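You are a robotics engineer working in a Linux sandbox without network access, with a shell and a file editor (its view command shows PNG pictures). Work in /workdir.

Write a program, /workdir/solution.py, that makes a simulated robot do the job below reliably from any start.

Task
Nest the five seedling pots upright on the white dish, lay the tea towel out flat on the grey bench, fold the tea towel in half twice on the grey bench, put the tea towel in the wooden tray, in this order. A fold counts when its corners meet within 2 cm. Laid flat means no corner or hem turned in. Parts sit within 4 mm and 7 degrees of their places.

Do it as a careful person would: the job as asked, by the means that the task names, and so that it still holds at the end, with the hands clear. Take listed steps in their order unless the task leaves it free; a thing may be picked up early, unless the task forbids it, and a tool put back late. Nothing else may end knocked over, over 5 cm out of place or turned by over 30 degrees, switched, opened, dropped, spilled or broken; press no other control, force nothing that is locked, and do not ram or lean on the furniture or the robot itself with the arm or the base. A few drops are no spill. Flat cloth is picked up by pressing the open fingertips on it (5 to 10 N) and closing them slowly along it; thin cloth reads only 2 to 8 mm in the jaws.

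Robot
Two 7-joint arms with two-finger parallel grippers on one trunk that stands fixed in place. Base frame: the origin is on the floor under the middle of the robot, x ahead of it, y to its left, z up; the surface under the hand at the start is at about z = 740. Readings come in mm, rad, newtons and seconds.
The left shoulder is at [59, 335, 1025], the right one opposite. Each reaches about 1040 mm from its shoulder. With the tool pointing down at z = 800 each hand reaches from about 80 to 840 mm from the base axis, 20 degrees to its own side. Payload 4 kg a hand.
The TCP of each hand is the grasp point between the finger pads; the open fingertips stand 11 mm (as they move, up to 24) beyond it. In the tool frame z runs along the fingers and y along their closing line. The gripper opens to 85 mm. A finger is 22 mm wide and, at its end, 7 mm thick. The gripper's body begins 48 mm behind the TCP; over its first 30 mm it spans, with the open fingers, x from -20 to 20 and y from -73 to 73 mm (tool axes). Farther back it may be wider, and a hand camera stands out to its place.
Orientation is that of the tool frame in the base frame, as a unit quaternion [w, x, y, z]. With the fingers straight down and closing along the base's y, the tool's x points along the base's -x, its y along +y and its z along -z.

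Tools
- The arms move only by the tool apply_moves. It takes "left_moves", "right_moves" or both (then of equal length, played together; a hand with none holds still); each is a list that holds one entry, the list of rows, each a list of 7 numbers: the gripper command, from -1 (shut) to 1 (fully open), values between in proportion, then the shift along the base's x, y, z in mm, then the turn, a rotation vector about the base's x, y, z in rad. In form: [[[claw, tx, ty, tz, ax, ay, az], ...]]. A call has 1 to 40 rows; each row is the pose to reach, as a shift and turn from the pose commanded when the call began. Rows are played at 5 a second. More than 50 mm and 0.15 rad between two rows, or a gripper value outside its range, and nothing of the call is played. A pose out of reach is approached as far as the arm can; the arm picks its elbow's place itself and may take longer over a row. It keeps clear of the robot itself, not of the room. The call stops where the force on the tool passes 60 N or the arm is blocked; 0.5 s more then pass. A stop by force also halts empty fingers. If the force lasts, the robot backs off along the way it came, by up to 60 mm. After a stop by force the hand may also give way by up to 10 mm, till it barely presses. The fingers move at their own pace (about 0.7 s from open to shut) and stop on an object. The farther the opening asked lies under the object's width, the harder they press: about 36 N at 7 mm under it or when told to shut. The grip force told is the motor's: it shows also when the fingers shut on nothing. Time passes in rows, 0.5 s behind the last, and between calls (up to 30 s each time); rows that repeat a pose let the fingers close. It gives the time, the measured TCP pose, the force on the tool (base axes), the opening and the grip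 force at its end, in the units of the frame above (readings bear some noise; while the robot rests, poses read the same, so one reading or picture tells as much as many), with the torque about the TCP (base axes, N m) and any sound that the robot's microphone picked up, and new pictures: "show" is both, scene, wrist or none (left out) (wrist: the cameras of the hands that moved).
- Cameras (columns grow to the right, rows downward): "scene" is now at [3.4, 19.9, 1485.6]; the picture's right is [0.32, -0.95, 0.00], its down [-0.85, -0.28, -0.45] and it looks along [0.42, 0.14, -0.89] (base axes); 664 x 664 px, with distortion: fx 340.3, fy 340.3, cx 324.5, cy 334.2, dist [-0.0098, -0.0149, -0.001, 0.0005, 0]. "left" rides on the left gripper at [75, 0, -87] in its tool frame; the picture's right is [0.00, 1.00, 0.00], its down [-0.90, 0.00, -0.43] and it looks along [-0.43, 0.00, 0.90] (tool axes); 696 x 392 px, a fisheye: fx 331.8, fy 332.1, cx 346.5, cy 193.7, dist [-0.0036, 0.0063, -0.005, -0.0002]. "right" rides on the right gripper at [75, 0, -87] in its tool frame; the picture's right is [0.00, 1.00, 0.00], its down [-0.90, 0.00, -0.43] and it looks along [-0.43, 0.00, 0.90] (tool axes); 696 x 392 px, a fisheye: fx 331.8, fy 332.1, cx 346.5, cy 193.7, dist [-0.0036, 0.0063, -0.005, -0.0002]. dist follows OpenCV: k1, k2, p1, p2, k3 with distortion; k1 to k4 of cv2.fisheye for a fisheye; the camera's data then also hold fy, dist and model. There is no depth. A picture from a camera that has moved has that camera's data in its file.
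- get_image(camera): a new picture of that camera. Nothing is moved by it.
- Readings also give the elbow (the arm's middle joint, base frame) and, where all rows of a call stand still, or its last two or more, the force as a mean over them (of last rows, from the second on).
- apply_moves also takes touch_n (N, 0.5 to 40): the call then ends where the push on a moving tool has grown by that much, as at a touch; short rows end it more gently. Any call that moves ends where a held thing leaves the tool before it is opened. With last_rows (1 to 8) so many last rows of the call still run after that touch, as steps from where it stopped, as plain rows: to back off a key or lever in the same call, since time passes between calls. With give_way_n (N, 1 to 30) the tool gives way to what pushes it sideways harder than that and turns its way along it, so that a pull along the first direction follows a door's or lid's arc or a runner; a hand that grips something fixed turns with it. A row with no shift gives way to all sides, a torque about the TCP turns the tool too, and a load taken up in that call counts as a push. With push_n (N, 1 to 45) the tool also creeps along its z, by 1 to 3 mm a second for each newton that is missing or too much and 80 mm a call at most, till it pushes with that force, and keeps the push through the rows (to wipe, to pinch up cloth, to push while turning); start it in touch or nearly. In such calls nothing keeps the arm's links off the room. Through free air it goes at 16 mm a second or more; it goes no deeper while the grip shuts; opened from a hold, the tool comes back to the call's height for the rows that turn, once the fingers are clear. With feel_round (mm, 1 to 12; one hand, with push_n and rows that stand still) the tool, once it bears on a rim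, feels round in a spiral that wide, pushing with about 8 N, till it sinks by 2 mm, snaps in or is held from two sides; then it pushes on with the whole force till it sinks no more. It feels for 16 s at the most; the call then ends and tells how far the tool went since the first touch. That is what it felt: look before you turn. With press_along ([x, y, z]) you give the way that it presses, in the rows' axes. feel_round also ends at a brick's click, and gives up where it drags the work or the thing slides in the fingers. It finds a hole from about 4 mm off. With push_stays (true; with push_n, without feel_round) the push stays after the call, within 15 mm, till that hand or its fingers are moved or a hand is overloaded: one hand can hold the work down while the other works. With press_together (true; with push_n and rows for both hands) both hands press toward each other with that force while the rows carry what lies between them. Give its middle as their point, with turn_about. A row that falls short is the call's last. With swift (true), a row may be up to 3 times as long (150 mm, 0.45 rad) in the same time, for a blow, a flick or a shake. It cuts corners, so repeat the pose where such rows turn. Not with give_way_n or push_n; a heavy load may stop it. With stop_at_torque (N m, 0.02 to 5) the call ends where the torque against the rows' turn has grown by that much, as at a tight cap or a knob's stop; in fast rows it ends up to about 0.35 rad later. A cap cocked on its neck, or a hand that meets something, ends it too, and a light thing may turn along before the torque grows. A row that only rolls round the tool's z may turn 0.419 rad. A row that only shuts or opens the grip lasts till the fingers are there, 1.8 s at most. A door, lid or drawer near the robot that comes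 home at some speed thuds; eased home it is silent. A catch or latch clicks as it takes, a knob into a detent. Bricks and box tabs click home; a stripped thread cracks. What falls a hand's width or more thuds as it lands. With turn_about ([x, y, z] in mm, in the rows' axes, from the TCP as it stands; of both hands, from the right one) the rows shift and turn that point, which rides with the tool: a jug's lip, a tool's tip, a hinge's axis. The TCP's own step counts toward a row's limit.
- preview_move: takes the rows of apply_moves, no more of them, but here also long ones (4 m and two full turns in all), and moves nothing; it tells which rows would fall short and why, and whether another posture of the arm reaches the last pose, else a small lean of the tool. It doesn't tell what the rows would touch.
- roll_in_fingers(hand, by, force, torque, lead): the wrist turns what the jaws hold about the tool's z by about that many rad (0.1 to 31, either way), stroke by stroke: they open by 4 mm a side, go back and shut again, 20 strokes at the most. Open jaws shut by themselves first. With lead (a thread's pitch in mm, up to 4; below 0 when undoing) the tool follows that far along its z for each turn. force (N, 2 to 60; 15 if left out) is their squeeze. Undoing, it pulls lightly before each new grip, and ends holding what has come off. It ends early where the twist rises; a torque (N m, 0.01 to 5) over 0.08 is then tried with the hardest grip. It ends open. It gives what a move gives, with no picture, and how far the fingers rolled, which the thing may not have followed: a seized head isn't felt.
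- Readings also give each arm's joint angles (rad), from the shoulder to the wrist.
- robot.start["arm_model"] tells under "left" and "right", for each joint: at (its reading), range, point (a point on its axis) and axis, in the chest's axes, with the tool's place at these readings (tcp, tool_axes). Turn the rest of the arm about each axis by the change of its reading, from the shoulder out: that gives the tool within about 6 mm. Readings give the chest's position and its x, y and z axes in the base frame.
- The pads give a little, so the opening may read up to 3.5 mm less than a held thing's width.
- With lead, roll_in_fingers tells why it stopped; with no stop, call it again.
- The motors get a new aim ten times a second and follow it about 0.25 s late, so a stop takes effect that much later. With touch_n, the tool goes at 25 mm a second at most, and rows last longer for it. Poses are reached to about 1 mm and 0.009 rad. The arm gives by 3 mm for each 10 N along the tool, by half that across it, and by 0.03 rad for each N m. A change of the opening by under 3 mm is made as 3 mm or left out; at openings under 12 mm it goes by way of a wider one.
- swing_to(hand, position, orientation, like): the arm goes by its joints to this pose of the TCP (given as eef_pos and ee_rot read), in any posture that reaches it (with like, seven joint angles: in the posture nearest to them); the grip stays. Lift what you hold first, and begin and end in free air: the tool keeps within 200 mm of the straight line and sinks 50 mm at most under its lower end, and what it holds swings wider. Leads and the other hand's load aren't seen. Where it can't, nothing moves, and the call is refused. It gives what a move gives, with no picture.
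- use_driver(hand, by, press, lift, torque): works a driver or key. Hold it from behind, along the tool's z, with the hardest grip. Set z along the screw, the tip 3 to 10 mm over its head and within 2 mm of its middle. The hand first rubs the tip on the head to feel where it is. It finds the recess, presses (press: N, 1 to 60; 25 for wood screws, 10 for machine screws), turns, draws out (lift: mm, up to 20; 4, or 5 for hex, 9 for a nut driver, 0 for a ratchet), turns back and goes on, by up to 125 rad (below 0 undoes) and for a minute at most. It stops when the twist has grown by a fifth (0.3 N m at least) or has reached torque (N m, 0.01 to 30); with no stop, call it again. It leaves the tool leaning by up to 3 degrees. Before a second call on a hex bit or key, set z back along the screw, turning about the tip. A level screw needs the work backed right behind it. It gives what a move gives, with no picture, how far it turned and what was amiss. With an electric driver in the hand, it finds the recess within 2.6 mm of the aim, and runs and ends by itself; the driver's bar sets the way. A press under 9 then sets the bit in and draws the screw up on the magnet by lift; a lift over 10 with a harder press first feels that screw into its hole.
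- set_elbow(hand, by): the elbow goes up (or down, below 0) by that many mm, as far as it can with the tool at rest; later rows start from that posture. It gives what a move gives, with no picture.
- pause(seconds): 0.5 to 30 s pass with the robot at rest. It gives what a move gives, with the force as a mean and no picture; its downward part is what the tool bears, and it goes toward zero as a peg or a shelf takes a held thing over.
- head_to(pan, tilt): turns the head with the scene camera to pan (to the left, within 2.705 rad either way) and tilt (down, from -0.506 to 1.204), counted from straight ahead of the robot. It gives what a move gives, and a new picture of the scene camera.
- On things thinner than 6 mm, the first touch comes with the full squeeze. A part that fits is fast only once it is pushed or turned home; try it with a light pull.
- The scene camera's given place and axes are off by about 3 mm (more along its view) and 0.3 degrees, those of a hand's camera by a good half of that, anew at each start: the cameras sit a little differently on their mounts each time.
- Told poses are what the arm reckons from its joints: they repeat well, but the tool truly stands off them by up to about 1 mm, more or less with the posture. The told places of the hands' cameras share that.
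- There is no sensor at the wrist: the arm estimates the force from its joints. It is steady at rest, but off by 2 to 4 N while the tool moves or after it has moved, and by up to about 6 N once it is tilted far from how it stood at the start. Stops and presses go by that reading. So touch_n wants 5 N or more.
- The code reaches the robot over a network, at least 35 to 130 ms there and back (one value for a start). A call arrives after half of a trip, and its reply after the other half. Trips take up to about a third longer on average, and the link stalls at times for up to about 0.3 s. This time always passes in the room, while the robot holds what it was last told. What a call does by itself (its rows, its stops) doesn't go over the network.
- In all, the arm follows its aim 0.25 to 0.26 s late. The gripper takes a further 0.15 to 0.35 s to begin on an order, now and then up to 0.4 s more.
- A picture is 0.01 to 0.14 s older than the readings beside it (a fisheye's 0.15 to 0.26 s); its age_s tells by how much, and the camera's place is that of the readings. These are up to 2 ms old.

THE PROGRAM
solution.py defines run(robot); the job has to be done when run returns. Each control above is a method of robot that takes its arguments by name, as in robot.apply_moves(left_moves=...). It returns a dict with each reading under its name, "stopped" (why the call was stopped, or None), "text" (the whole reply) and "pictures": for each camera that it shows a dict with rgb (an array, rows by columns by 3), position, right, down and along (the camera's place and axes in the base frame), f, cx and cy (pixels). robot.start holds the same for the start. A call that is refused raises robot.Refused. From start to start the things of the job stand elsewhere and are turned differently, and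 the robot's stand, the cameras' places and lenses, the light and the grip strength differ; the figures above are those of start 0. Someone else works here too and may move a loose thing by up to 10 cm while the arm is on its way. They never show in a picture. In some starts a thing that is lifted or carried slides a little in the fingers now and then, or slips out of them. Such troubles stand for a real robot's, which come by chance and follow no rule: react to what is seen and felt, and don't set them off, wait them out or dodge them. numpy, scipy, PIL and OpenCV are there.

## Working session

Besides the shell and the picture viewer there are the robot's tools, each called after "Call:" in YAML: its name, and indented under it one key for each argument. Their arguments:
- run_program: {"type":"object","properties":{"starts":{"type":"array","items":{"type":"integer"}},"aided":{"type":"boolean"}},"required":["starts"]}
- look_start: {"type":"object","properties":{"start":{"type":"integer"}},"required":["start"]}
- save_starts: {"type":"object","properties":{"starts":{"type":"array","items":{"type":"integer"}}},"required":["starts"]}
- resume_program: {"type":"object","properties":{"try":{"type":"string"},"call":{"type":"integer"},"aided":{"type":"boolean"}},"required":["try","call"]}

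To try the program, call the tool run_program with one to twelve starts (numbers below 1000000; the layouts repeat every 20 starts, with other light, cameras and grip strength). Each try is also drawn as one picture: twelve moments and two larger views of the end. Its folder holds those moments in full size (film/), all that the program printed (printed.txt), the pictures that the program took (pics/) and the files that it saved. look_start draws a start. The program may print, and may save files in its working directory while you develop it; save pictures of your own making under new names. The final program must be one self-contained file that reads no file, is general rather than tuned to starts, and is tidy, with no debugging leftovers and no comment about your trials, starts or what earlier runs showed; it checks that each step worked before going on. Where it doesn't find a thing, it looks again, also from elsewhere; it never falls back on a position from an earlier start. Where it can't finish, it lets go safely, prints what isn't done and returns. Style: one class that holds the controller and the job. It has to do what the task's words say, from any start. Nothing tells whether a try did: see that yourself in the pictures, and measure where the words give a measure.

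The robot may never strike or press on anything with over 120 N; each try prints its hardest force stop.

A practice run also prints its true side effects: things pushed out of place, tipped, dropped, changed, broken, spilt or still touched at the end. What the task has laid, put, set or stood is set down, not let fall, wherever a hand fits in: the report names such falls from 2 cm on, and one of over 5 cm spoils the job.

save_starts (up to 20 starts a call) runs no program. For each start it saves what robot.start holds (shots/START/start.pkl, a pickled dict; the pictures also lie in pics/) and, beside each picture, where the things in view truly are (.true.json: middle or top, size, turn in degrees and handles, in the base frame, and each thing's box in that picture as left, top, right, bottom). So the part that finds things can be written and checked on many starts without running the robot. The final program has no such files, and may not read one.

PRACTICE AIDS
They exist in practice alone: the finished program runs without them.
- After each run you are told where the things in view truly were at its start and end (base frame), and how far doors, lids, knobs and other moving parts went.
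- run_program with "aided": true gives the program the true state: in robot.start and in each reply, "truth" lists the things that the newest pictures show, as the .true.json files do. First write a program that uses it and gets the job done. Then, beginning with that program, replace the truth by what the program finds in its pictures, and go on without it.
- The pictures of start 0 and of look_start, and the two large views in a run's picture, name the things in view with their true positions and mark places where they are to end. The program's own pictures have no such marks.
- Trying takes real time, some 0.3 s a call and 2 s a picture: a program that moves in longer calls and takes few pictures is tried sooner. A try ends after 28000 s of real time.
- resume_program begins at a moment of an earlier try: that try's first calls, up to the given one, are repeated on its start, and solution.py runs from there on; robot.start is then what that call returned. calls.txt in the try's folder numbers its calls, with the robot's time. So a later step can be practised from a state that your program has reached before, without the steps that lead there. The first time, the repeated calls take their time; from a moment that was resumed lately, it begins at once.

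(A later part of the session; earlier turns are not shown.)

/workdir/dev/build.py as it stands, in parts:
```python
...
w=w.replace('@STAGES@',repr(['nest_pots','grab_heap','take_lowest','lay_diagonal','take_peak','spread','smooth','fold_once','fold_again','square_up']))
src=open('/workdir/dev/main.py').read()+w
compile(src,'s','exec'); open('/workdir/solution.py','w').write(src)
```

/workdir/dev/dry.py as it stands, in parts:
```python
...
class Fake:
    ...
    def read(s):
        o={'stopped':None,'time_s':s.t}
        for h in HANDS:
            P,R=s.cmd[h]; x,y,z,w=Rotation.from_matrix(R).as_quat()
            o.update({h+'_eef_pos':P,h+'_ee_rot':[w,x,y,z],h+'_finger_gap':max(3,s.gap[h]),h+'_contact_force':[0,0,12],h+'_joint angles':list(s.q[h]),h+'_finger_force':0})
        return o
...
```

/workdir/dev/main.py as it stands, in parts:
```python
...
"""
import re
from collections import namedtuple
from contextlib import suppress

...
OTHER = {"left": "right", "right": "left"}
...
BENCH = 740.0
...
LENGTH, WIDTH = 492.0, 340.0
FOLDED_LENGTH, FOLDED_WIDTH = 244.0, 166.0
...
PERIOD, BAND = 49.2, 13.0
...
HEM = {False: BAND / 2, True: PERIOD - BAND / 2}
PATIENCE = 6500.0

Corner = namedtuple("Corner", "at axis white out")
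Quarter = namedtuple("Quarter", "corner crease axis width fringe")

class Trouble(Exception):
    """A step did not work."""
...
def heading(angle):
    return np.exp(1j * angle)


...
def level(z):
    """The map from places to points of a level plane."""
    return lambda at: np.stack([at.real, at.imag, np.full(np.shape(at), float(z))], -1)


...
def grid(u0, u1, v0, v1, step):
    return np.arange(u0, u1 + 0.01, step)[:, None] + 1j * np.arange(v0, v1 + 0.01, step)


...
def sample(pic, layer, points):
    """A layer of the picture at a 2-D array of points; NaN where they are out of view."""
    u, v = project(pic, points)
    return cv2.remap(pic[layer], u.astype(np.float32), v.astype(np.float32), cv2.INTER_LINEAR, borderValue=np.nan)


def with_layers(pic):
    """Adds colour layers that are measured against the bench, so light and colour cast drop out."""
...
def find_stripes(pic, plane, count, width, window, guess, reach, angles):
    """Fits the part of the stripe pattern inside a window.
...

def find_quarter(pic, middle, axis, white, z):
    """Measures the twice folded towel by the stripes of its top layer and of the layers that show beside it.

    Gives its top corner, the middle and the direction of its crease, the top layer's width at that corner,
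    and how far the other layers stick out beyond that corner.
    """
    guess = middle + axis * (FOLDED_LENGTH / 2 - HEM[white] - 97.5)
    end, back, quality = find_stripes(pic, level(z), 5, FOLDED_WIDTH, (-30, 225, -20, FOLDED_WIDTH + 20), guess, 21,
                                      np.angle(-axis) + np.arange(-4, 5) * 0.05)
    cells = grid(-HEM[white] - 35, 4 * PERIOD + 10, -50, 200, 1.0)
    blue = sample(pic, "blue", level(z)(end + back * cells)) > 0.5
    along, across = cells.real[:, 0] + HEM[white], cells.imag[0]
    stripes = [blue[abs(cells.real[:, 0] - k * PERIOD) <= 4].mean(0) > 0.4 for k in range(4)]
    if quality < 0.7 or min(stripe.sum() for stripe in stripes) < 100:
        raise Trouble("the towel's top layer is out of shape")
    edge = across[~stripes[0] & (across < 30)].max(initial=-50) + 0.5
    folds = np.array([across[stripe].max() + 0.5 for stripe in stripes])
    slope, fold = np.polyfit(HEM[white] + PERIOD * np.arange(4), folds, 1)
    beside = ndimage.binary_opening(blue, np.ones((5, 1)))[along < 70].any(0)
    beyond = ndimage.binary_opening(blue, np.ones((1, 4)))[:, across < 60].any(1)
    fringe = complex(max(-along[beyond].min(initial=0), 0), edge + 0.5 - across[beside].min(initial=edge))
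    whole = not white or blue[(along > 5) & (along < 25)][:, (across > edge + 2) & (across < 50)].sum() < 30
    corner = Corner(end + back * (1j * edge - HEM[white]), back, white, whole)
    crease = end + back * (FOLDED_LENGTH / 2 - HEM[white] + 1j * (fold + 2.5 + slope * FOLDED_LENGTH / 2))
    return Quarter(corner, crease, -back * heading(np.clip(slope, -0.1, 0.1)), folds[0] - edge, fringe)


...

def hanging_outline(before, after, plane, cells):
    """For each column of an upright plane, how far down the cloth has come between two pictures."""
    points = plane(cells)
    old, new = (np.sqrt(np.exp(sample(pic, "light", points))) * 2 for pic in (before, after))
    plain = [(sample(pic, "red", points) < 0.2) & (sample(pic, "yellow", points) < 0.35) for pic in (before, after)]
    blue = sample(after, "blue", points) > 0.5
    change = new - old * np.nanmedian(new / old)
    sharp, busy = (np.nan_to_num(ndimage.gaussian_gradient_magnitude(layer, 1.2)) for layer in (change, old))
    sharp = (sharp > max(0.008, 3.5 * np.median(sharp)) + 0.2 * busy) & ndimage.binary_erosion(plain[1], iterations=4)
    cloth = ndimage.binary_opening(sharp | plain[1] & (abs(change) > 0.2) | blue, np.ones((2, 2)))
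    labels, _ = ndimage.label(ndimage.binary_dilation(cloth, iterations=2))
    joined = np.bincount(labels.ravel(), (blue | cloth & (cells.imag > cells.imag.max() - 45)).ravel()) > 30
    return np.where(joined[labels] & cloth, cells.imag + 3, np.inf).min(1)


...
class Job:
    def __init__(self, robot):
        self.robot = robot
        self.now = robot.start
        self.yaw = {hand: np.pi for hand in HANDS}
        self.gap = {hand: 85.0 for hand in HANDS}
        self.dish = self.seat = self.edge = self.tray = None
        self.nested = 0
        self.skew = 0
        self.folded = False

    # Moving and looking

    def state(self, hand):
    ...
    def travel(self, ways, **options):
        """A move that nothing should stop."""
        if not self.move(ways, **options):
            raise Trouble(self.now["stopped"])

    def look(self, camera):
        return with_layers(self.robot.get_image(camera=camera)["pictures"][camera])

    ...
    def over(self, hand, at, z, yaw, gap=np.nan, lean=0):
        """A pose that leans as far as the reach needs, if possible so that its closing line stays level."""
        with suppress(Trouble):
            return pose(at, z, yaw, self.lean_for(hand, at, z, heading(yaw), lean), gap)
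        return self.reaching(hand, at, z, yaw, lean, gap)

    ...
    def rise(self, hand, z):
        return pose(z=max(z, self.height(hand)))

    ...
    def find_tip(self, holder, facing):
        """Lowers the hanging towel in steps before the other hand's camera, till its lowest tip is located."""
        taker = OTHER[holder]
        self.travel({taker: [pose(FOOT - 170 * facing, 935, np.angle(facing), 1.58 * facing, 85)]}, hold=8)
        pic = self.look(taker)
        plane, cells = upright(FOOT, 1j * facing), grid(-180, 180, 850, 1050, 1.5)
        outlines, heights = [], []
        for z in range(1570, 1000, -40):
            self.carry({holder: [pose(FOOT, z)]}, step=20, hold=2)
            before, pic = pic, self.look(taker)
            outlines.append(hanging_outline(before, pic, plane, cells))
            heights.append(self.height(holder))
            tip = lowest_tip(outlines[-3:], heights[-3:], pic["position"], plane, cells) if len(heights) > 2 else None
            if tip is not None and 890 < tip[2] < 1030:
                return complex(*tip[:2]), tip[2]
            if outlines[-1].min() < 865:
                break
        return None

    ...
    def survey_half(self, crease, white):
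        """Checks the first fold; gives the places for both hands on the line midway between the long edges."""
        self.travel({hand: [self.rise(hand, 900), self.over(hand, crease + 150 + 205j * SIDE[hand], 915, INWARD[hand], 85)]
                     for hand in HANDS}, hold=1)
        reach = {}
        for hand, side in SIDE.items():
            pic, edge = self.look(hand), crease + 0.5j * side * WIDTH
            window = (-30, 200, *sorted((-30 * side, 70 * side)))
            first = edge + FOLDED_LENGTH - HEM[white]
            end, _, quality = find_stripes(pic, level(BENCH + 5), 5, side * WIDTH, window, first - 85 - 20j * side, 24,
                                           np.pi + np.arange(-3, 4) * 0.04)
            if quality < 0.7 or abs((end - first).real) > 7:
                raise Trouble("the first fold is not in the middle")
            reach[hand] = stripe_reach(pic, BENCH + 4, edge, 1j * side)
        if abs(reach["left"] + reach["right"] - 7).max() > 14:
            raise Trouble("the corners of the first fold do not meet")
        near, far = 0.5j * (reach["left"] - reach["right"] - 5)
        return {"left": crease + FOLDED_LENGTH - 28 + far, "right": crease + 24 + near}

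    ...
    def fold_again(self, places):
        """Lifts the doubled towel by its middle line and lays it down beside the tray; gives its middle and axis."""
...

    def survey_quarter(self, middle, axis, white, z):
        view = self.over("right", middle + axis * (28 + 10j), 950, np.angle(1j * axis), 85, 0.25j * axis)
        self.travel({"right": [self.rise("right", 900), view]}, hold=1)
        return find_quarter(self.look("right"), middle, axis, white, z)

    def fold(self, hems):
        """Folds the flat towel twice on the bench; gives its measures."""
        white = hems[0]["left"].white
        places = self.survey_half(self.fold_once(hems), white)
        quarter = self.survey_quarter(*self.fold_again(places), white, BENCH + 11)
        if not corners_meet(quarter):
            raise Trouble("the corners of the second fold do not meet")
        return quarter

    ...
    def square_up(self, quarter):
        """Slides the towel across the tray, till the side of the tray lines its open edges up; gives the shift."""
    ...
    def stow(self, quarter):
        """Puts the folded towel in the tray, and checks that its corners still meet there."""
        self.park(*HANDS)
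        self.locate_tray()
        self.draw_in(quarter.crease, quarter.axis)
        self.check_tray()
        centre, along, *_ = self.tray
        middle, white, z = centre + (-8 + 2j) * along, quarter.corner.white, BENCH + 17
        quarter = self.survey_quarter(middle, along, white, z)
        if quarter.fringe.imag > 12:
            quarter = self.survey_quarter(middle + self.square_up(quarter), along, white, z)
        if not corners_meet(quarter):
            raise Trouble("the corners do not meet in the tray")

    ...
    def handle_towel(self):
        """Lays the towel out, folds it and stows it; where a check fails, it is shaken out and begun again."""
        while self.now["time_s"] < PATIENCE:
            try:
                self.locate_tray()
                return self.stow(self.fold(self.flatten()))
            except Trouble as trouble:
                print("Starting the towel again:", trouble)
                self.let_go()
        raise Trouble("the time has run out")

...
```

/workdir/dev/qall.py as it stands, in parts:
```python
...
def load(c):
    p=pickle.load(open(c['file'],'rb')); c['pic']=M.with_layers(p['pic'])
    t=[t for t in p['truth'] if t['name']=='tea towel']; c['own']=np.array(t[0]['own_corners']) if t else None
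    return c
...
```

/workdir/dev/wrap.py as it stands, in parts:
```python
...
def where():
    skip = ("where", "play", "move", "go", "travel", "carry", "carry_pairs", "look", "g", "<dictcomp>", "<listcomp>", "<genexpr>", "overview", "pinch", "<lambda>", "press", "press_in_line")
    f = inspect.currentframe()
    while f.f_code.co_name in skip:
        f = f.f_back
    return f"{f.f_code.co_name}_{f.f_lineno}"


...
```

```bash
cd /workdir && cp dev/main.py dev/main_v16.py && python - <<'E'
s=open('dev/main.py').read()
a=s.index('def find_quarter'); b=s.index('def hanging_outline')
new='''def lower_corners(blue, cells, white):
    """Where the stripes beside and beyond the top layer's corner, which is at 0, put the other layers' corners."""
    along, across = cells.real[:, 0], cells.imag[0]
    tall, wide = (ndimage.binary_opening(blue, np.ones(shape)) for shape in ((5, 1), (1, 4)))
    beside = (across < -2) & tall[along < 70].any(0) | (across < -25) & tall[along < 130].any(0)
    beyond = (along < -1.5) & wide[:, across < 60].any(1)
    first = along[tall[:, beside].argmax(0)] - 2.5
    lag = np.where(first < 28, first, 0) if white else np.where(first < 16, first, first - PERIOD + BAND)
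    return np.r_[0, lag + 1j * (across[beside] - 0.5), along[beyond] + 1j * across[wide[beyond].argmax(1)]]


def find_quarter(pic, middle, axis, white, z):
    """Measures the twice folded towel by the stripes of its top layer and of the layers that show beside it.

    Gives its top corner, the middle and the direction of its crease, the top layer's width at that corner,
    how far the other layers stick out beside that corner, and how far apart the corners show.
    """
    guess = middle + axis * (FOLDED_LENGTH / 2 - HEM[white] - 97.5)
    end, back, quality = find_stripes(pic, level(z), 5, FOLDED_WIDTH, (-30, 225, -20, FOLDED_WIDTH + 20), guess, 21,
                                      np.angle(-axis) + np.arange(-4, 5) * 0.05)
    end -= back * HEM[white]
    cells = grid(-35.5, FOLDED_LENGTH, -50, 200, 1.0)
    blue = sample(pic, "blue", level(z)(end + back * cells)) > 0.5
    along, across, bands = cells.real[:, 0], cells.imag[0], HEM[white] + PERIOD * np.arange(4)
    stripes = [blue[abs(along - band) <= 4].mean(0) > 0.4 for band in bands]
    if quality < 0.7 or min(stripe.sum() for stripe in stripes) < 100:
        raise Trouble("the towel's top layer is out of shape")
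    edge = across[~stripes[0] & (across < 30)].max(initial=-50) + 0.5
    folds = np.array([across[stripe].max() + 0.5 for stripe in stripes])
    slope, fold = np.polyfit(bands, folds, 1)
    bulges = ndimage.binary_opening(blue, np.ones((5, 1)))[along < bands[1] + 12][:, across > max(folds[:2]) + 3].any()
    turned = white and blue[(along > 5) & (along < 25)][:, (across > edge + 2) & (across < 50)].sum() >= 30
    corners = lower_corners(blue, cells - 1j * edge, white)
    crease = end + back * (FOLDED_LENGTH / 2 + 1j * (fold + 2.5 + slope * FOLDED_LENGTH / 2))
    return Quarter(Corner(end + 1j * back * edge, back, white, not (turned or bulges)), crease,
                   -back * heading(np.clip(slope, -0.1, 0.1)), folds[0] - edge, -corners.imag.min(),
                   abs(corners[:, None] - corners).max())


def corners_meet(quarter):
    """Whether the lower layers end close to the top corner: none sticks out far, and none can hide far under it."""
    return quarter.corner.out and quarter.fringe <= 15 and quarter.spread <= 18.5 and quarter.width <= WIDTH / 2 + 3.5


def overhang(pic, corner, z):
    """How far the cloth in the tray reaches beyond the top layer's closed end, as it does if layers have slid."""
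    cells = grid(-30, 32, 5, 50, 1.0)
    wood = sample(pic, "red", level(z)(corner.at + corner.axis * (FOLDED_LENGTH + cells))) > 0.14
    return np.percentile(cells.real[wood.argmax(0), 0], 80)


'''
s=s[:a]+new+s[b:]
def rep(a,b):
    global s
    assert s.count(a)==1,a
    s=s.replace(a,b)
rep('"corner crease axis width fringe")','"corner crease axis width fringe spread")')
open('dev/main.py','w').write(s)
E
cat > /tmp/e3.py <<'E'
import sys,pickle,numpy as np
sys.path.insert(0,'/workdir/dev')
from main import *
from multiprocessing import Pool
def f(r):
    pic=with_layers(pickle.load(open(r['f'],'rb'))['pic'])
    try: q=find_quarter(pic,r['middle'],r['axis'],r['white'],r['z'])
    except Trouble: return None
    return dict(f=r['f'],intray=r['intray'],white=r['white'],spread=r['spread'],q=q,old=r['meet'],over=overhang(pic,q.corner,r['z']) if r['intray'] else 0)
if __name__=='__main__':
    R=[r for r in pickle.load(open('/tmp/qfeat.pkl','rb')) if r['quality']>0.795 or r['w']<140]
    R=[r for r in Pool(8).map(f,R) if r]; pickle.dump(R,open('/tmp/e3.pkl','wb'))
    for tray in (False,True):
      for thr in (16,17,17.5,18,18.5,19,20,99):
        ok=lambda r: r['q'].corner.out and r['q'].fringe<=15 and r['q'].spread<=thr and r['q'].width<=173.5 and (r['over']<=11.5 if tray else r['q'].fringe>=3)
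        S=[r for r in R if r['intray']==tray and r['f'][5:8]>='022']
        print(tray,thr,'good',sum(r['spread']<=20.05 for r in S),'old acc',sum(r['old'] and r['spread']<=20.05 for r in S),'acc',sum(ok(r) and r['spread']<=20.05 for r in S),'FA',sorted(round(float(r['spread']),1) for r in S if ok(r) and r['spread']>20.05),'oldFA',sum(r['old'] and r['spread']>20.05 for r in S))
    print(sorted((round(float(r['over'])),round(float(r['spread']))) for r in R if r['intray'] and r['old']))
    print([(r['f'][5:22],round(float(r['spread']))) for r in R if r['old'] and not r['q'].corner.out])
E
python /tmp/e3.py
```

```text
False 16 good 53 old acc 51 acc 41 FA [20.1, 21.2, 21.5, 21.9, 27.2, 27.2, 27.5, 28.0, 34.7] oldFA 23
False 17 good 53 old acc 51 acc 45 FA [20.1, 21.2, 21.5, 21.9, 27.2, 27.2, 27.5, 28.0, 34.7] oldFA 23
False 17.5 good 53 old acc 51 acc 45 FA [20.1, 21.2, 21.5, 21.9, 27.2, 27.2, 27.5, 28.0, 34.7] oldFA 23
False 18 good 53 old acc 51 acc 45 FA [20.1, 21.2, 21.5, 21.9, 27.2, 27.2, 27.5, 28.0, 34.7] oldFA 23
False 18.5 good 53 old acc 51 acc 45 FA [20.1, 21.2, 21.5, 21.9, 22.1, 25.6, 27.2, 27.2, 27.5, 28.0, 34.7] oldFA 23
False 19 good 53 old acc 51 acc 45 FA [20.1, 21.2, 21.5, 21.9, 22.1, 22.5, 25.6, 27.2, 27.2, 27.5, 28.0, 34.7] oldFA 23
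False 20 good 53 old acc 51 acc 46 FA [20.1, 21.2, 21.5, 21.9, 22.1, 22.5, 25.6, 27.2, 27.2, 27.5, 28.0, 34.7] oldFA 23
False 99 good 53 old acc 51 acc 50 FA [20.1, 21.1, 21.2, 21.5, 21.9, 22.1, 22.4, 22.5, 22.5, 23.3, 25.6, 27.2, 27.2, 27.5, 28.0, 34.7] oldFA 23
True 16 good 45 old acc 37 acc 32 FA [20.4, 20.6, 20.8, 26.2, 41.9] oldFA 10
True 17 good 45 old acc 37 acc 32 FA [20.4, 20.6, 20.8, 26.2, 41.9] oldFA 10
True 17.5 good 45 old acc 37 acc 32 FA [20.2, 20.4, 20.6, 20.8, 26.2, 41.9] oldFA 10
True 18 good 45 old acc 37 acc 32 FA [20.2, 20.4, 20.6, 20.8, 21.1, 26.2, 41.9] oldFA 10
True 18.5 good 45 old acc 37 acc 34 FA [20.2, 20.4, 20.6, 20.8, 21.1, 21.8, 26.2, 41.9] oldFA 10
True 19 good 45 old acc 37 acc 35 FA [20.2, 20.4, 20.6, 20.8, 21.1, 21.8, 26.2, 41.9] oldFA 10
True 20 good 45 old acc 37 acc 36 FA [20.2, 20.2, 20.4, 20.6, 20.8, 21.1, 21.8, 26.2, 41.9] oldFA 10
True 99 good 45 old acc 37 acc 38 FA [20.2, 20.2, 20.4, 20.6, 20.8, 21.1, 21.8, 26.2, 41.9, 43.4, 45.6] oldFA 10
[(-2, 16), (-1, 9), (0, 9), (0, 11), (0, 11), (0, 14), (0, 20), (1, 11), (1, 21), (2, 11), (2, 18), (2, 21), (3, 3), (3, 11), (3, 13), (4, 4), (4, 10), (5, 9), (5, 14), (5, 15), (5, 16), (5, 16), (5, 18), (5, 42), (6, 11), (6, 11), (6, 16), (6, 17), (6, 18), (6, 26), (7, 16), (7, 18), (7, 18), (7, 20), (7, 20), (7, 20), (7, 20), (7, 24), (8, 9), (8, 13), (8, 17), (9, 17), (9, 19), (9, 20), (9, 22), (11, 20), (13, 24), (15, 25), (15, 25), (17, 24), (17, 28), (31, 21)]
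[('032_start226/s052', 39)]
```

```bash
cd /workdir && python - <<'E'
s=open('dev/main.py').read()
def rep(a,b):
    global s
    assert s.count(a)==1,a
    s=s.replace(a,b)
rep("grid(-35.5, FOLDED_LENGTH","grid(-35, FOLDED_LENGTH")
open('dev/main.py','w').write(s)
E
python /tmp/e3.py | grep -E "^(False|True) (17.5|18|18.5|19) "; python - <<'E'
import sys,pickle,numpy as np
sys.path.insert(0,'/workdir/dev')
import main
from main import *
O={r['f']:r for r in pickle.load(open('/tmp/qfeat.pkl','rb'))}
for r in pickle.load(open('/tmp/e3.pkl','rb')):
    if r['f'][5:8]>='031':
        o=O[r['f']]['own']; q=r['q']; d3=np.linalg.norm(o[:,None]-o,axis=2).max()
        ok=corners_meet(q) and (r['over']<=11.5 if r['intray'] else q.fringe>=3)
        print(r['f'][5:22],'T' if r['intray'] else 'b','BW'[r['white']],f"xy {r['spread']:.1f} 3d {d3:.1f} fr {q.fringe:.0f} est {q.spread:.1f} w {q.width:.0f} over {r['over']:.0f}",'OK' if ok else '-', o[:,2].astype(int) if r['intray'] else '')
E
for d in runs/031_* runs/032_*; do grep -E "^[0-9]+s/" $d/log.txt | tail -1 | cut -d' ' -f1; done | tr '\n' ' '
```

```text
False 17.5 good 53 old acc 51 acc 45 FA [20.1, 21.2, 21.5, 21.9, 27.2, 27.5, 34.7] oldFA 23
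False 18 good 53 old acc 51 acc 45 FA [20.1, 21.2, 21.5, 21.9, 27.2, 27.5, 34.7] oldFA 23
False 18.5 good 53 old acc 51 acc 45 FA [20.1, 21.2, 21.5, 21.9, 22.1, 25.6, 27.2, 27.5, 34.7] oldFA 23
False 19 good 53 old acc 51 acc 45 FA [20.1, 21.2, 21.5, 21.9, 22.1, 22.5, 25.6, 27.2, 27.5, 34.7] oldFA 23
True 17.5 good 45 old acc 37 acc 32 FA [20.2, 20.4, 20.6, 20.8] oldFA 10
True 18 good 45 old acc 37 acc 33 FA [20.2, 20.4, 20.6, 20.8] oldFA 10
True 18.5 good 45 old acc 37 acc 34 FA [20.2, 20.2, 20.4, 20.6, 20.8, 21.1] oldFA 10
True 19 good 45 old acc 37 acc 34 FA [20.2, 20.2, 20.4, 20.6, 20.8, 21.1] oldFA 10
031_start201/s055 b B xy 18.6 3d 18.8 fr 14 est 15.8 w 155 over 0 OK 
031_start201/s057 T B xy 20.0 3d 21.5 fr 11 est 15.1 w 156 over 7 OK [759 755 754 747]
031_start201/s103 b B xy 21.1 3d 21.5 fr 12 est 69.8 w 160 over 0 - 
031_start203/s076 b B xy 18.2 3d 21.6 fr 7 est 9.4 w 163 over 0 OK 
031_start203/s078 T B xy 10.8 3d 14.7 fr 5 est 9.0 w 151 over 2 OK [757 751 749 747]
031_start203/s136 b W xy 19.8 3d 21.0 fr 15 est 20.2 w 166 over 0 - 
031_start203/s138 T W xy 21.6 3d 22.2 fr 17 est 22.3 w 155 over 6 - [751 747 756 751]
031_start203/s139 T W xy 18.4 3d 25.0 fr 13 est 20.7 w 152 over 7 - [751 747 766 749]
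031_start203/s247 b B xy 59.0 3d 59.2 fr 22 est 53.1 w 171 over 0 - 
031_start204/s249 b W xy 25.6 3d 25.9 fr 18 est 20.4 w 166 over 0 - 
031_start204/s276 b B xy 28.0 3d 28.3 fr 23 est 24.5 w 148 over 0 - 
031_start208/s117 b B xy 13.0 3d 14.3 fr 11 est 11.0 w 170 over 0 OK 
031_start208/s119 T B xy 11.0 3d 18.1 fr -0 est 0.0 w 151 over 6 OK [758 774 773 770]
031_start208/s220 b W xy 11.7 3d 12.1 fr -0 est 0.0 w 173 over 0 - 
031_start208/s222 T W xy 19.7 3d 20.1 fr 12 est 12.5 w 157 over 9 OK [753 752 758 755]
031_start210/s051 b B xy 9.4 3d 9.9 fr 3 est 3.8 w 169 over 0 OK 
031_start210/s053 T B xy 33.1 3d 33.8 fr 28 est 29.8 w 144 over 7 - [757 755 750 747]
031_start210/s096 b W xy 12.6 3d 14.5 fr 10 est 13.1 w 164 over 0 OK 
031_start210/s098 T W xy 8.5 3d 9.8 fr -0 est 0.0 w 136 over 5 OK [792 791 788 794]
031_start210/s183 b B xy 118.1 3d 119.2 fr 54 est 96.7 w 152 over 0 - 
031_start212/s059 b W xy 11.7 3d 11.8 fr 10 est 10.0 w 164 over 0 OK 
031_start212/s061 T W xy 19.6 3d 20.5 fr 15 est 15.0 w 148 over 0 OK [752 753 747 754]
031_start212/s062 T W xy 13.9 3d 15.6 fr 10 est 10.0 w 149 over 0 OK [753 754 747 753]
031_start212/s200 b W xy 12.8 3d 13.0 fr 9 est 13.8 w 165 over 0 OK 
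031_start212/s202 T W xy 19.2 3d 19.9 fr 17 est 17.0 w 153 over 9 - [751 749 755 760]
031_start212/s203 T W xy 17.1 3d 18.5 fr 11 est 19.3 w 153 over 9 - [752 748 757 761]
031_start213/s094 b B xy 12.6 3d 15.2 fr 15 est 15.0 w 155 over 0 OK 
031_start213/s096 T B xy 9.2 3d 15.1 fr 11 est 13.6 w 145 over -1 OK [747 751 755 759]
031_start213/s212 b B xy 46.0 3d 46.0 fr 27 est 30.6 w 170 over 0 - 
031_start214/s062 b B xy 13.3 3d 13.5 fr 8 est 9.1 w 155 over 0 OK 
031_start214/s064 T B xy 20.0 3d 20.0 fr 14 est 18.0 w 153 over 7 OK [753 752 750 747]
031_start214/s065 T B xy 13.2 3d 13.9 fr 8 est 9.6 w 158 over 8 OK [754 752 749 747]
031_start214/s130 b W xy 14.3 3d 14.9 fr 6 est 6.9 w 169 over 0 OK 
031_start214/s132 T W xy 29.1 3d 29.7 fr 22 est 23.6 w 146 over 7 - [751 749 755 752]
031_start214/s133 T W xy 9.5 3d 19.3 fr 11 est 12.6 w 150 over 8 OK [750 749 766 762]
031_start214/s196 b B xy 16.0 3d 19.4 fr 14 est 14.4 w 157 over 0 OK 
031_start214/s198 T B xy 20.9 3d 24.7 fr 19 est 19.1 w 148 over 3 - [747 754 756 764]
031_start214/s199 T B xy 10.8 3d 20.5 fr 11 est 13.0 w 154 over 1 OK [747 753 755 765]
031_start216/s103 b B xy 19.1 3d 19.7 fr 15 est 16.7 w 145 over 0 OK 
031_start216/s105 T B xy 36.1 3d 36.1 fr 28 est 31.9 w 133 over 6 - [747 750 752 751]
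031_start216/s106 T B xy 16.3 3d 31.8 fr 13 est 13.1 w 133 over 5 OK [747 750 778 763]
031_start216/s170 b B xy 23.3 3d 28.9 fr 15 est 20.7 w 163 over 0 - 
031_start219/s076 b W xy 17.7 3d 22.5 fr 18 est 18.8 w 152 over 0 - 
031_start219/s078 T W xy 19.4 3d 23.4 fr 18 est 18.2 w 148 over 7 - [755 762 748 751]
031_start219/s079 T W xy 4.5 3d 17.3 fr 10 est 10.0 w 149 over 4 OK [753 764 747 750]
031_start219/s108 b B xy 25.0 3d 26.0 fr 21 est 24.3 w 150 over 0 - 
031_start219/s170 b W xy 22.5 3d 23.9 fr 10 est 22.8 w 165 over 0 - 
031_start219/s173 T W xy 20.6 3d 28.3 fr 13 est 18.0 w 157 over 31 - [753 749 773 770]
032_start225/s064 b W xy 45.3 3d 45.4 fr 30 est 34.2 w 166 over 0 - 
032_start226/s052 b B xy 39.0 3d 39.1 fr 10 est 12.4 w 160 over 0 - 
032_start226/s055 T B xy 45.6 3d 45.7 fr 15 est 49.6 w 160 over 2 - [755 749 750 747]
032_start226/s056 T B xy 41.9 3d 41.9 fr 10 est 46.9 w 170 over 5 - [758 747 751 747]
032_start227/s068 b B xy 27.2 3d 28.4 fr 7 est 28.1 w 161 over 0 - 
032_start227/s071 T B xy 21.4 3d 23.6 fr 21 est 24.9 w 150 over 2 - [757 756 752 747]
032_start227/s072 T B xy 10.0 3d 13.3 fr 8 est 13.8 w 154 over 4 OK [756 755 752 747]
032_start228/s062 b B xy 13.6 3d 13.6 fr 7 est 10.7 w 164 over 0 OK 
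032_start228/s065 T B xy 24.3 3d 25.3 fr 21 est 22.2 w 146 over 2 - [754 755 749 747]
032_start228/s066 T B xy 11.0 3d 13.6 fr 10 est 11.2 w 153 over 3 OK [755 755 749 747]
032_start231/s049 b B xy 23.0 3d 25.5 fr -0 est 0.0 w 169 over 0 - 
032_start231/s052 T B xy 20.4 3d 21.6 fr -0 est 0.0 w 166 over 11 OK [755 753 748 747]
032_start236/s050 b W xy 16.0 3d 16.3 fr 15 est 16.0 w 156 over 0 OK 
032_start236/s053 T W xy 30.1 3d 30.2 fr 27 est 28.3 w 138 over 6 - [752 754 751 753]
032_start236/s054 T W xy 11.2 3d 12.7 fr 8 est 8.0 w 147 over 6 OK [756 756 750 753]
032_start238/s074 b B xy 18.4 3d 19.3 fr -0 est 0.0 w 166 over 0 - 
032_start238/s077 T B xy 10.8 3d 11.2 fr -0 est 0.0 w 158 over 0 OK [753 751 750 748]
032_start239/s056 b B xy 66.9 3d 67.4 fr 47 est 57.6 w 124 over 0 - 
1828s/6124 2116s/6560 1782s/5877 2051s/6929 1699s/5488 1863s/6246 1673s/5358 1893s/5860 1652s/5324 1797s/6086 1875s/6296 1676s/5499 292s/617 553s/1104 488s/1076 525s/1178 530s/1133 450s/949 362s/777 478s/1112 427s/805 489s/1046 638s/1231 502s/1072 
```

```bash
cd /workdir && python - <<'E'
s=open('dev/main.py').read()
def rep(a,b):
    global s
    assert s.count(a)==1,a
    s=s.replace(a,b)
rep('reach["right"] - 5)','reach["right"] - 3)')
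rep("quarter.spread <= 18.5 and","quarter.spread <= 18 and")
rep('''        if not corners_meet(quarter):
            raise Trouble("the corners of the second fold do not meet")''','''        if not corners_meet(quarter) or quarter.fringe < 3:
            raise Trouble("the corners of the second fold are not seen to meet")''')
rep('''    def survey_quarter(self, middle, axis, white, z):
        view = self.over("right", middle + axis * (28 + 10j), 950, np.angle(1j * axis), 85, 0.25j * axis)
        self.travel({"right": [self.rise("right", 900), view]}, hold=1)
        return find_quarter(self.look("right"), middle, axis, white, z)
''','''    def survey_quarter(self, middle, axis, white, z):
        """Measures the twice folded towel from above; gives the picture too."""
        view = self.over("right", middle + axis * (28 + 10j), 950, np.angle(1j * axis), 85, 0.25j * axis)
        self.travel({"right": [self.rise("right", 900), view]}, hold=1)
        pic = self.look("right")
        return find_quarter(pic, middle, axis, white, z), pic
''')
rep("        quarter = self.survey_quarter(*self.fold_again(places), white, BENCH + 11)","        quarter, _ = self.survey_quarter(*self.fold_again(places), white, BENCH + 11)")
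rep('''        quarter = self.survey_quarter(middle, along, white, z)
        if quarter.fringe.imag > 12:
            quarter = self.survey_quarter(middle + self.square_up(quarter), along, white, z)
        if not corners_meet(quarter):
''','''        quarter, pic = self.survey_quarter(middle, along, white, z)
        if quarter.fringe > 10:
            quarter, pic = self.survey_quarter(middle + self.square_up(quarter), along, white, z)
        if not corners_meet(quarter) or overhang(pic, quarter.corner, z) > 11.5:
''')
rep("import re\n","import re\nimport time\n")
rep("PATIENCE = 6500.0\n","PATIENCE = 13200.0\n")
rep("        self.folded = False\n\n    # Moving","        self.folded = False\n        self.deadline = time.time() + PATIENCE\n\n    # Moving")
rep('''        taker = OTHER[holder]
        for above, below in''','''        if time.time() > self.deadline:
            raise Trouble("the time has run out")
        taker = OTHER[holder]
        for above, below in''')
rep('while self.now["time_s"] < PATIENCE:','while time.time() < self.deadline:')
open('dev/main.py','w').write(s)
E
awk 'length>120{print FILENAME":"FNR": "$0}' dev/main.py; python -m pyflakes dev/main.py 2>&1 | head; for n in $(grep -oE "^[A-Z_, ]+ =" dev/main.py | tr -d '=,' ; grep -oE "def [a-z_]+" dev/main.py | cut -c5-); do c=$(grep -cw $n dev/main.py); [ $c -lt 2 ] && echo unused $n; done; cat dev/dry.py | head -120
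```

```text
dev/main.py:215:             drawn = silhouette(pic, *(tilt(-slant * heading(p[2] / 30)).apply(part) + [p[0], p[1], z] for part in parts))
dev/main.py:577:             self.swing(hand, [float(np.angle(heading(joints[0] - joints[2] + twist))), abs(joints[1]), twist, *joints[3:]])
dev/main.py:641:             fits = [self.rim(pic, "red", pot, top, POT_RADIUS, 2.2) for pot in find_pots(pic, top) if abs(pot - self.dish) < 110]
dev/main.py:717:         self.travel({"left": [self.rise("left", clear), self.over("left", pot, clear, yaw, 74), pose(z=rim + 35)]}, hold=1)
dev/main.py:785:         spot = max(self.dish + np.array([110 + 120j, 190 + 60j]), key=lambda spot: abs(spot - np.array(others)).min(initial=90))
dev/main.py:788:         carried, tipped = (self.over("left", spot, clear, turned, lean=lean + more * heading(turned))[3] for more in (0, tip))
dev/main.py:793:         self.travel({"left": [grip(self.place("left"), self.height("left"), turned, tipped, -60), pose(z=clear)]}, step=25)
dev/main.py:931:                 dip = [self.over(holder, FOOT, top - 15, -turn * SIDE[holder]) for turn in (above, 1.2) if above != 1.2 and top < 1450]
dev/main.py:1042:         self.move({hand: [self.reaching(hand, middle + 1j * SIDE[hand] * half, self.height(hand), 0, 0)] for hand in HANDS},
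dev/main.py:1049:         self.travel({hand: [self.rise(hand, 890), self.over(hand, at, z, INWARD[hand], 85)] for hand, at in places.items()}, hold=1)
dev/main.py:1063:         starts = {hand: at + axis * (HEM[white] - hem + 18 + 62j * SIDE[hand]) for hand, (at, axis, white, _) in corners.items()}
dev/main.py:1077:         hems = [{hand: find_corner(pic, middle + way * 220, way * SIDE[hand], np.angle(-way) + np.arange(-7, 8) * 0.06, 100)
dev/main.py:1100:         self.pinch({hand: (middle + 1j * SIDE[hand] * half * axis, INWARD[hand] + np.angle(axis), 1j * axis * shy * (hand == "left"))
dev/main.py:1117:         self.travel({hand: [self.rise(hand, 900), self.over(hand, crease + 150 + 205j * SIDE[hand], 915, INWARD[hand], 85)]
dev/main.py:1140:         return [self.reaching(hand, middle + SIDE[hand] * half * axis, z, np.angle(axis), axis * leans[hand]) for hand in HANDS]
dev/main.py:1146:         self.travel({hand: [self.rise(hand, 900), self.reaching(hand, at, 900, np.angle(axis), -0.1 * SIDE[hand] * axis, gap)]
dev/main.py:1164:         lift = [self.in_line(middle + 1j * y, half, z, axis, lean) for y, z, lean in ((0, 790, 0), (10, 860, 0.45), (20, 915, 0.8))]
dev/main.py:1204:         self.press(self.enter_line({hand: at + axis * (half * SIDE[hand] - 0.5j * gap) for hand in HANDS}, axis, gap, 0.07), gap, push, 2)
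dev/main.py:1206:         self.move({hand: [pose(self.place(hand) + 0.5j * axis * (gap - now), gap=now) for now in gaps] for hand in HANDS}, hold=3, push_n=push)
dev/main.py:1209:         self.carry_pairs([self.in_line(centre + 1j * along * y, half, z, along, lean) for y, z, lean in way], step=10, hold=2)
dev/main.py:1210:         self.move({hand: [pose(self.place(hand) - 0.5j * along * gap, gap=gap) for gap in (14, 24, 34, 44, 54)] for hand in HANDS}, hold=3)
dev/main.py:1272:                                       self.over(holder, 480 + y, 950, yaw), self.over(holder, 400 + y, 785, yaw)]}, step=30)
python3.13: No module named pyflakes
unused __init__
"""Kinematic dry run with stubbed vision: catches Python errors, reach problems and arm clashes."""
import sys,json,pickle,inspect; sys.path.insert(0,'dev')
import numpy as np, main, geo
from main import *
def seg(a,b,c,d):
    t=np.linspace(0,1,12)[:,None]; return np.linalg.norm((a+t*(b-a))[:,None]-(c+t*(d-c))[None],axis=2).min()
class Fake:
    class Refused(Exception): pass
    def __init__(s,S):
        s.start=S; s.q={h:np.array(S[h+'_joint angles']) for h in HANDS}; s.gap={h:85 for h in HANDS}; s.t=0; s.said={}
        s.cmd={h:geo.fk(h,s.q[h])[:2] for h in HANDS}; s.start=dict(S,**s.read())
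    def read(s):
        o={'stopped':None,'time_s':s.t}
        for h in HANDS:
            P,R=s.cmd[h]; x,y,z,w=Rotation.from_matrix(R).as_quat()
            o.update({h+'_eef_pos':P,h+'_ee_rot':[w,x,y,z],h+'_finger_gap':max(3,s.gap[h]),h+'_contact_force':[0,0,12],h+'_joint angles':list(s.q[h]),h+'_finger_force':0})
        return o
    def say(s,kind,v):
        f=[x for x in inspect.stack() if x.function not in ('say','apply_moves','play','move','go','travel','carry','carry_pairs','press','pinch','bear_down','slide','shut','arc','stroke')][0]
        k=(f.function,f.lineno,kind); s.said[k]=max(s.said.get(k,-1e9),round(v,2))
    def apply_moves(s,left_moves=None,right_moves=None,**k):
        mv={h:m[0] for h,m in zip(HANDS,(left_moves,right_moves)) if m}
        base=dict(s.cmd); n=len(list(mv.values())[0]); assert n<=40
        for h,m in mv.items():
            m=np.array([[0]*7]+m); assert np.linalg.norm(np.diff(m[:,1:4],axis=0),axis=1).max()<=50
            r=Rotation.from_rotvec(m[:,4:]); assert (r[1:]*r[:-1].inv()).magnitude().max()<=0.15
        for i in range(n):
            for h,m in mv.items():
                p=base[h][0]+m[i][1:4]; r=Rotation.from_rotvec(m[i][4:])*Rotation.from_matrix(base[h][1])
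                q=s.q[h].copy(); q[2]*=0.9
                s.q[h],e,er=geo.ik(h,p,r,q,40); s.cmd[h]=p,r.as_matrix(); s.gap[h]=(m[i][0]+1)*42.5
                if e>2 or er>0.02: s.say(h+' short',e+100*er)
            C={}
            for h in HANDS:
                P,R,pts,_=geo.fk(h,s.q[h])
                C[h]=[(pts[1],pts[3],50),(pts[3],pts[5],47),(pts[5],P-R[:,2]*100,47),(P-R[:,2]*100,P+R[:,2]*15,22),(P-R[:,2]*110+R[:,0]*30,P-R[:,2]*100+R[:,0]*80,28),(P-R[:,2]*150,P-R[:,2]*150-R[:,0]*55,28)]
            N=['upper','fore','wrist','fingers','camera','back']
            d,i1,i2=min((seg(a,b,c,e)-r1-r2,i1,i2) for i1,(a,b,r1) in enumerate(C['left']) for i2,(c,e,r2) in enumerate(C['right']))
            if d<20: s.say(f'clash {N[i1]}/{N[i2]}',-d)
            for h in HANDS:
                d=min(seg(a,b,np.array([3,10,740.]),np.array([3,20,1520.]))-r-50 for a,b,r in C[h])
                if d<0: s.say('trunk',-d)
                if s.stack is not None:
                    d=min(seg(a,b,s.stack-[0,0,100],s.stack)-r-29 for a,b,r in C[h])
                    if d<30: s.say('stack',-d)
        s.t+=n*.2+.5
        return s.read()
    stack=None
    def head_to(s,**k): return s.read()
    def swing_to(s,hand,like,**k):
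        P,R=s.cmd[hand]; s.q[hand]=geo.ik(hand,P,Rotation.from_matrix(R),like)[0]; s.say('swing '+hand,1); return s.read()
    def pause(s,**k): return s.read()
    def get_image(s,camera): return s.start
DX,DY=0,0
import os
POTTEST=(lambda d:[200+480j,260+300j,330+620j,d-40,d+40,d-75,d+80j,d-80j,640+600j]) if os.environ.get('POT') else None
def go(n):
    S=pickle.load(open(f'shots/{n}/start.pkl','rb'))
    T=json.load(open(f'shots/{n}/pics/000_left.true.json'))['things']+json.load(open(f'shots/{n}/pics/000_scene.true.json'))['things']
    pots=list({complex(*t['centre'][:2]) for t in T if t['name']=='seedling pot'}); dish=[complex(*t['centre'][:2]) for t in T if t['name']=='white dish'][0]
    main.find_pots=lambda pic,z:list(pots); main.find_dish=lambda *a:(dish,1); main.fit_rim=lambda pic,l,g,z,*a:(g,z,1)
    def fs(pic,plane,count,width,window,guess,reach,angles):
        ax=heading(np.mean(angles)); return guess-ax*complex(window[0]+window[1],window[2]+window[3])/2,ax,1
    main.find_stripes=fs; main.hanging_outline=lambda *a:np.array([900.]); main.lowest_tip=lambda *a:np.array([540+DX,DY,950.])
    def fc(pic,guess,side,bearings,reach,span=60,least=0):
        ax=heading(np.mean(bearings)); return Corner(guess-ax*(26+35j*side),ax,bool(ax.real>0),True)
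    main.stripe_reach=lambda *a:np.array([1.,1.]); main.find_corner=fc; main.find_edge=lambda *a:181.
    tr=[t for t in T if t['name']=='wooden tray'][0]; ax=heading(np.radians(tr['yaw'])); ax=ax if abs(ax.real)>.7 else 1j*ax
    main.find_tray=lambda p:(complex(*tr['centre'][:2]),ax*np.sign(ax.real),315,235)
    main.find_quarter=lambda pic,m,ax,w,z:Quarter(Corner(m+ax*(122+83j),-ax,w,True),m-83j*ax,ax,166,3+13j)
    R=Fake(S)
    ns=dict(vars(main),log=lambda *a:0,rnd=str,traceback=__import__('traceback'),find_quarter=main.find_quarter)
    exec('class X(Job):\n    pass\n'+(open('dev/'+EXTRA).read() if EXTRA else ''),ns)
    class D(ns['X']):
        layout=n; own=np.array([[500,40,741],[500,45,741],[500,380,741],[500,385,741.]]); truth=[dict(name='tea towel',corners=[[280,50,741],[520,50,741],[280,230,741],[520,230,741]])]
        DRY=True
        def let_go(s):
            import traceback; traceback.print_exc(); raise SystemExit
        def survey_half(s,m,w):
            y=m.imag; s.own=np.array([[620,y-172,741],[615,y-177,741],[615,y+167,741],[620,y+172,741.]])
            return ns['X'].survey_half(s,m,w)
        def take_lowest(s,h): Job.take_lowest(s,h); return 570
        def has_pot(s): return True
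        def locate_stack(s,pic): s.seat=s.dish
        def nest_pots(s):
            Job.nest_pots(s)
            R.stack=np.array([dish.real,dish.imag,850])
            if POTTEST and not s.folded:
                for collar in POTTEST(dish):
                    for mouth in (None,*np.arange(6)*np.pi/3):
                        s.nested=3; R.stack=np.array([dish.real,dish.imag,s.stack_top(3)-29]); R.said={}
                        s.overview(collar)
                        try:
                            plan=s.plan_righting(collar,mouth); s.right_pot(collar,mouth,np.array([dish])); r=''
                        except Trouble as t: r=str(t); plan=(0,0j,0)
                        bad={k:v for k,v in R.said.items() if v>0}
                        print(np.round(collar),mouth and round(mouth,1),'yaw %.1f lean %.2f tip %.1f'%(plan[0],(plan[1]/heading(plan[0])).real,plan[2]),r,bad or '','TWISTED' if s.twisted('left') else '')
                        s.park('left')
                raise SystemExit
    D(R).work()
    print(n,'time',round(R.t)); 
    for k,v in R.said.items(): print('   ',k,v)
EXTRA=sys.argv[1] if not sys.argv[1].isdigit() else ''
for n in sys.argv[1+bool(EXTRA):]: go(int(n))
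```

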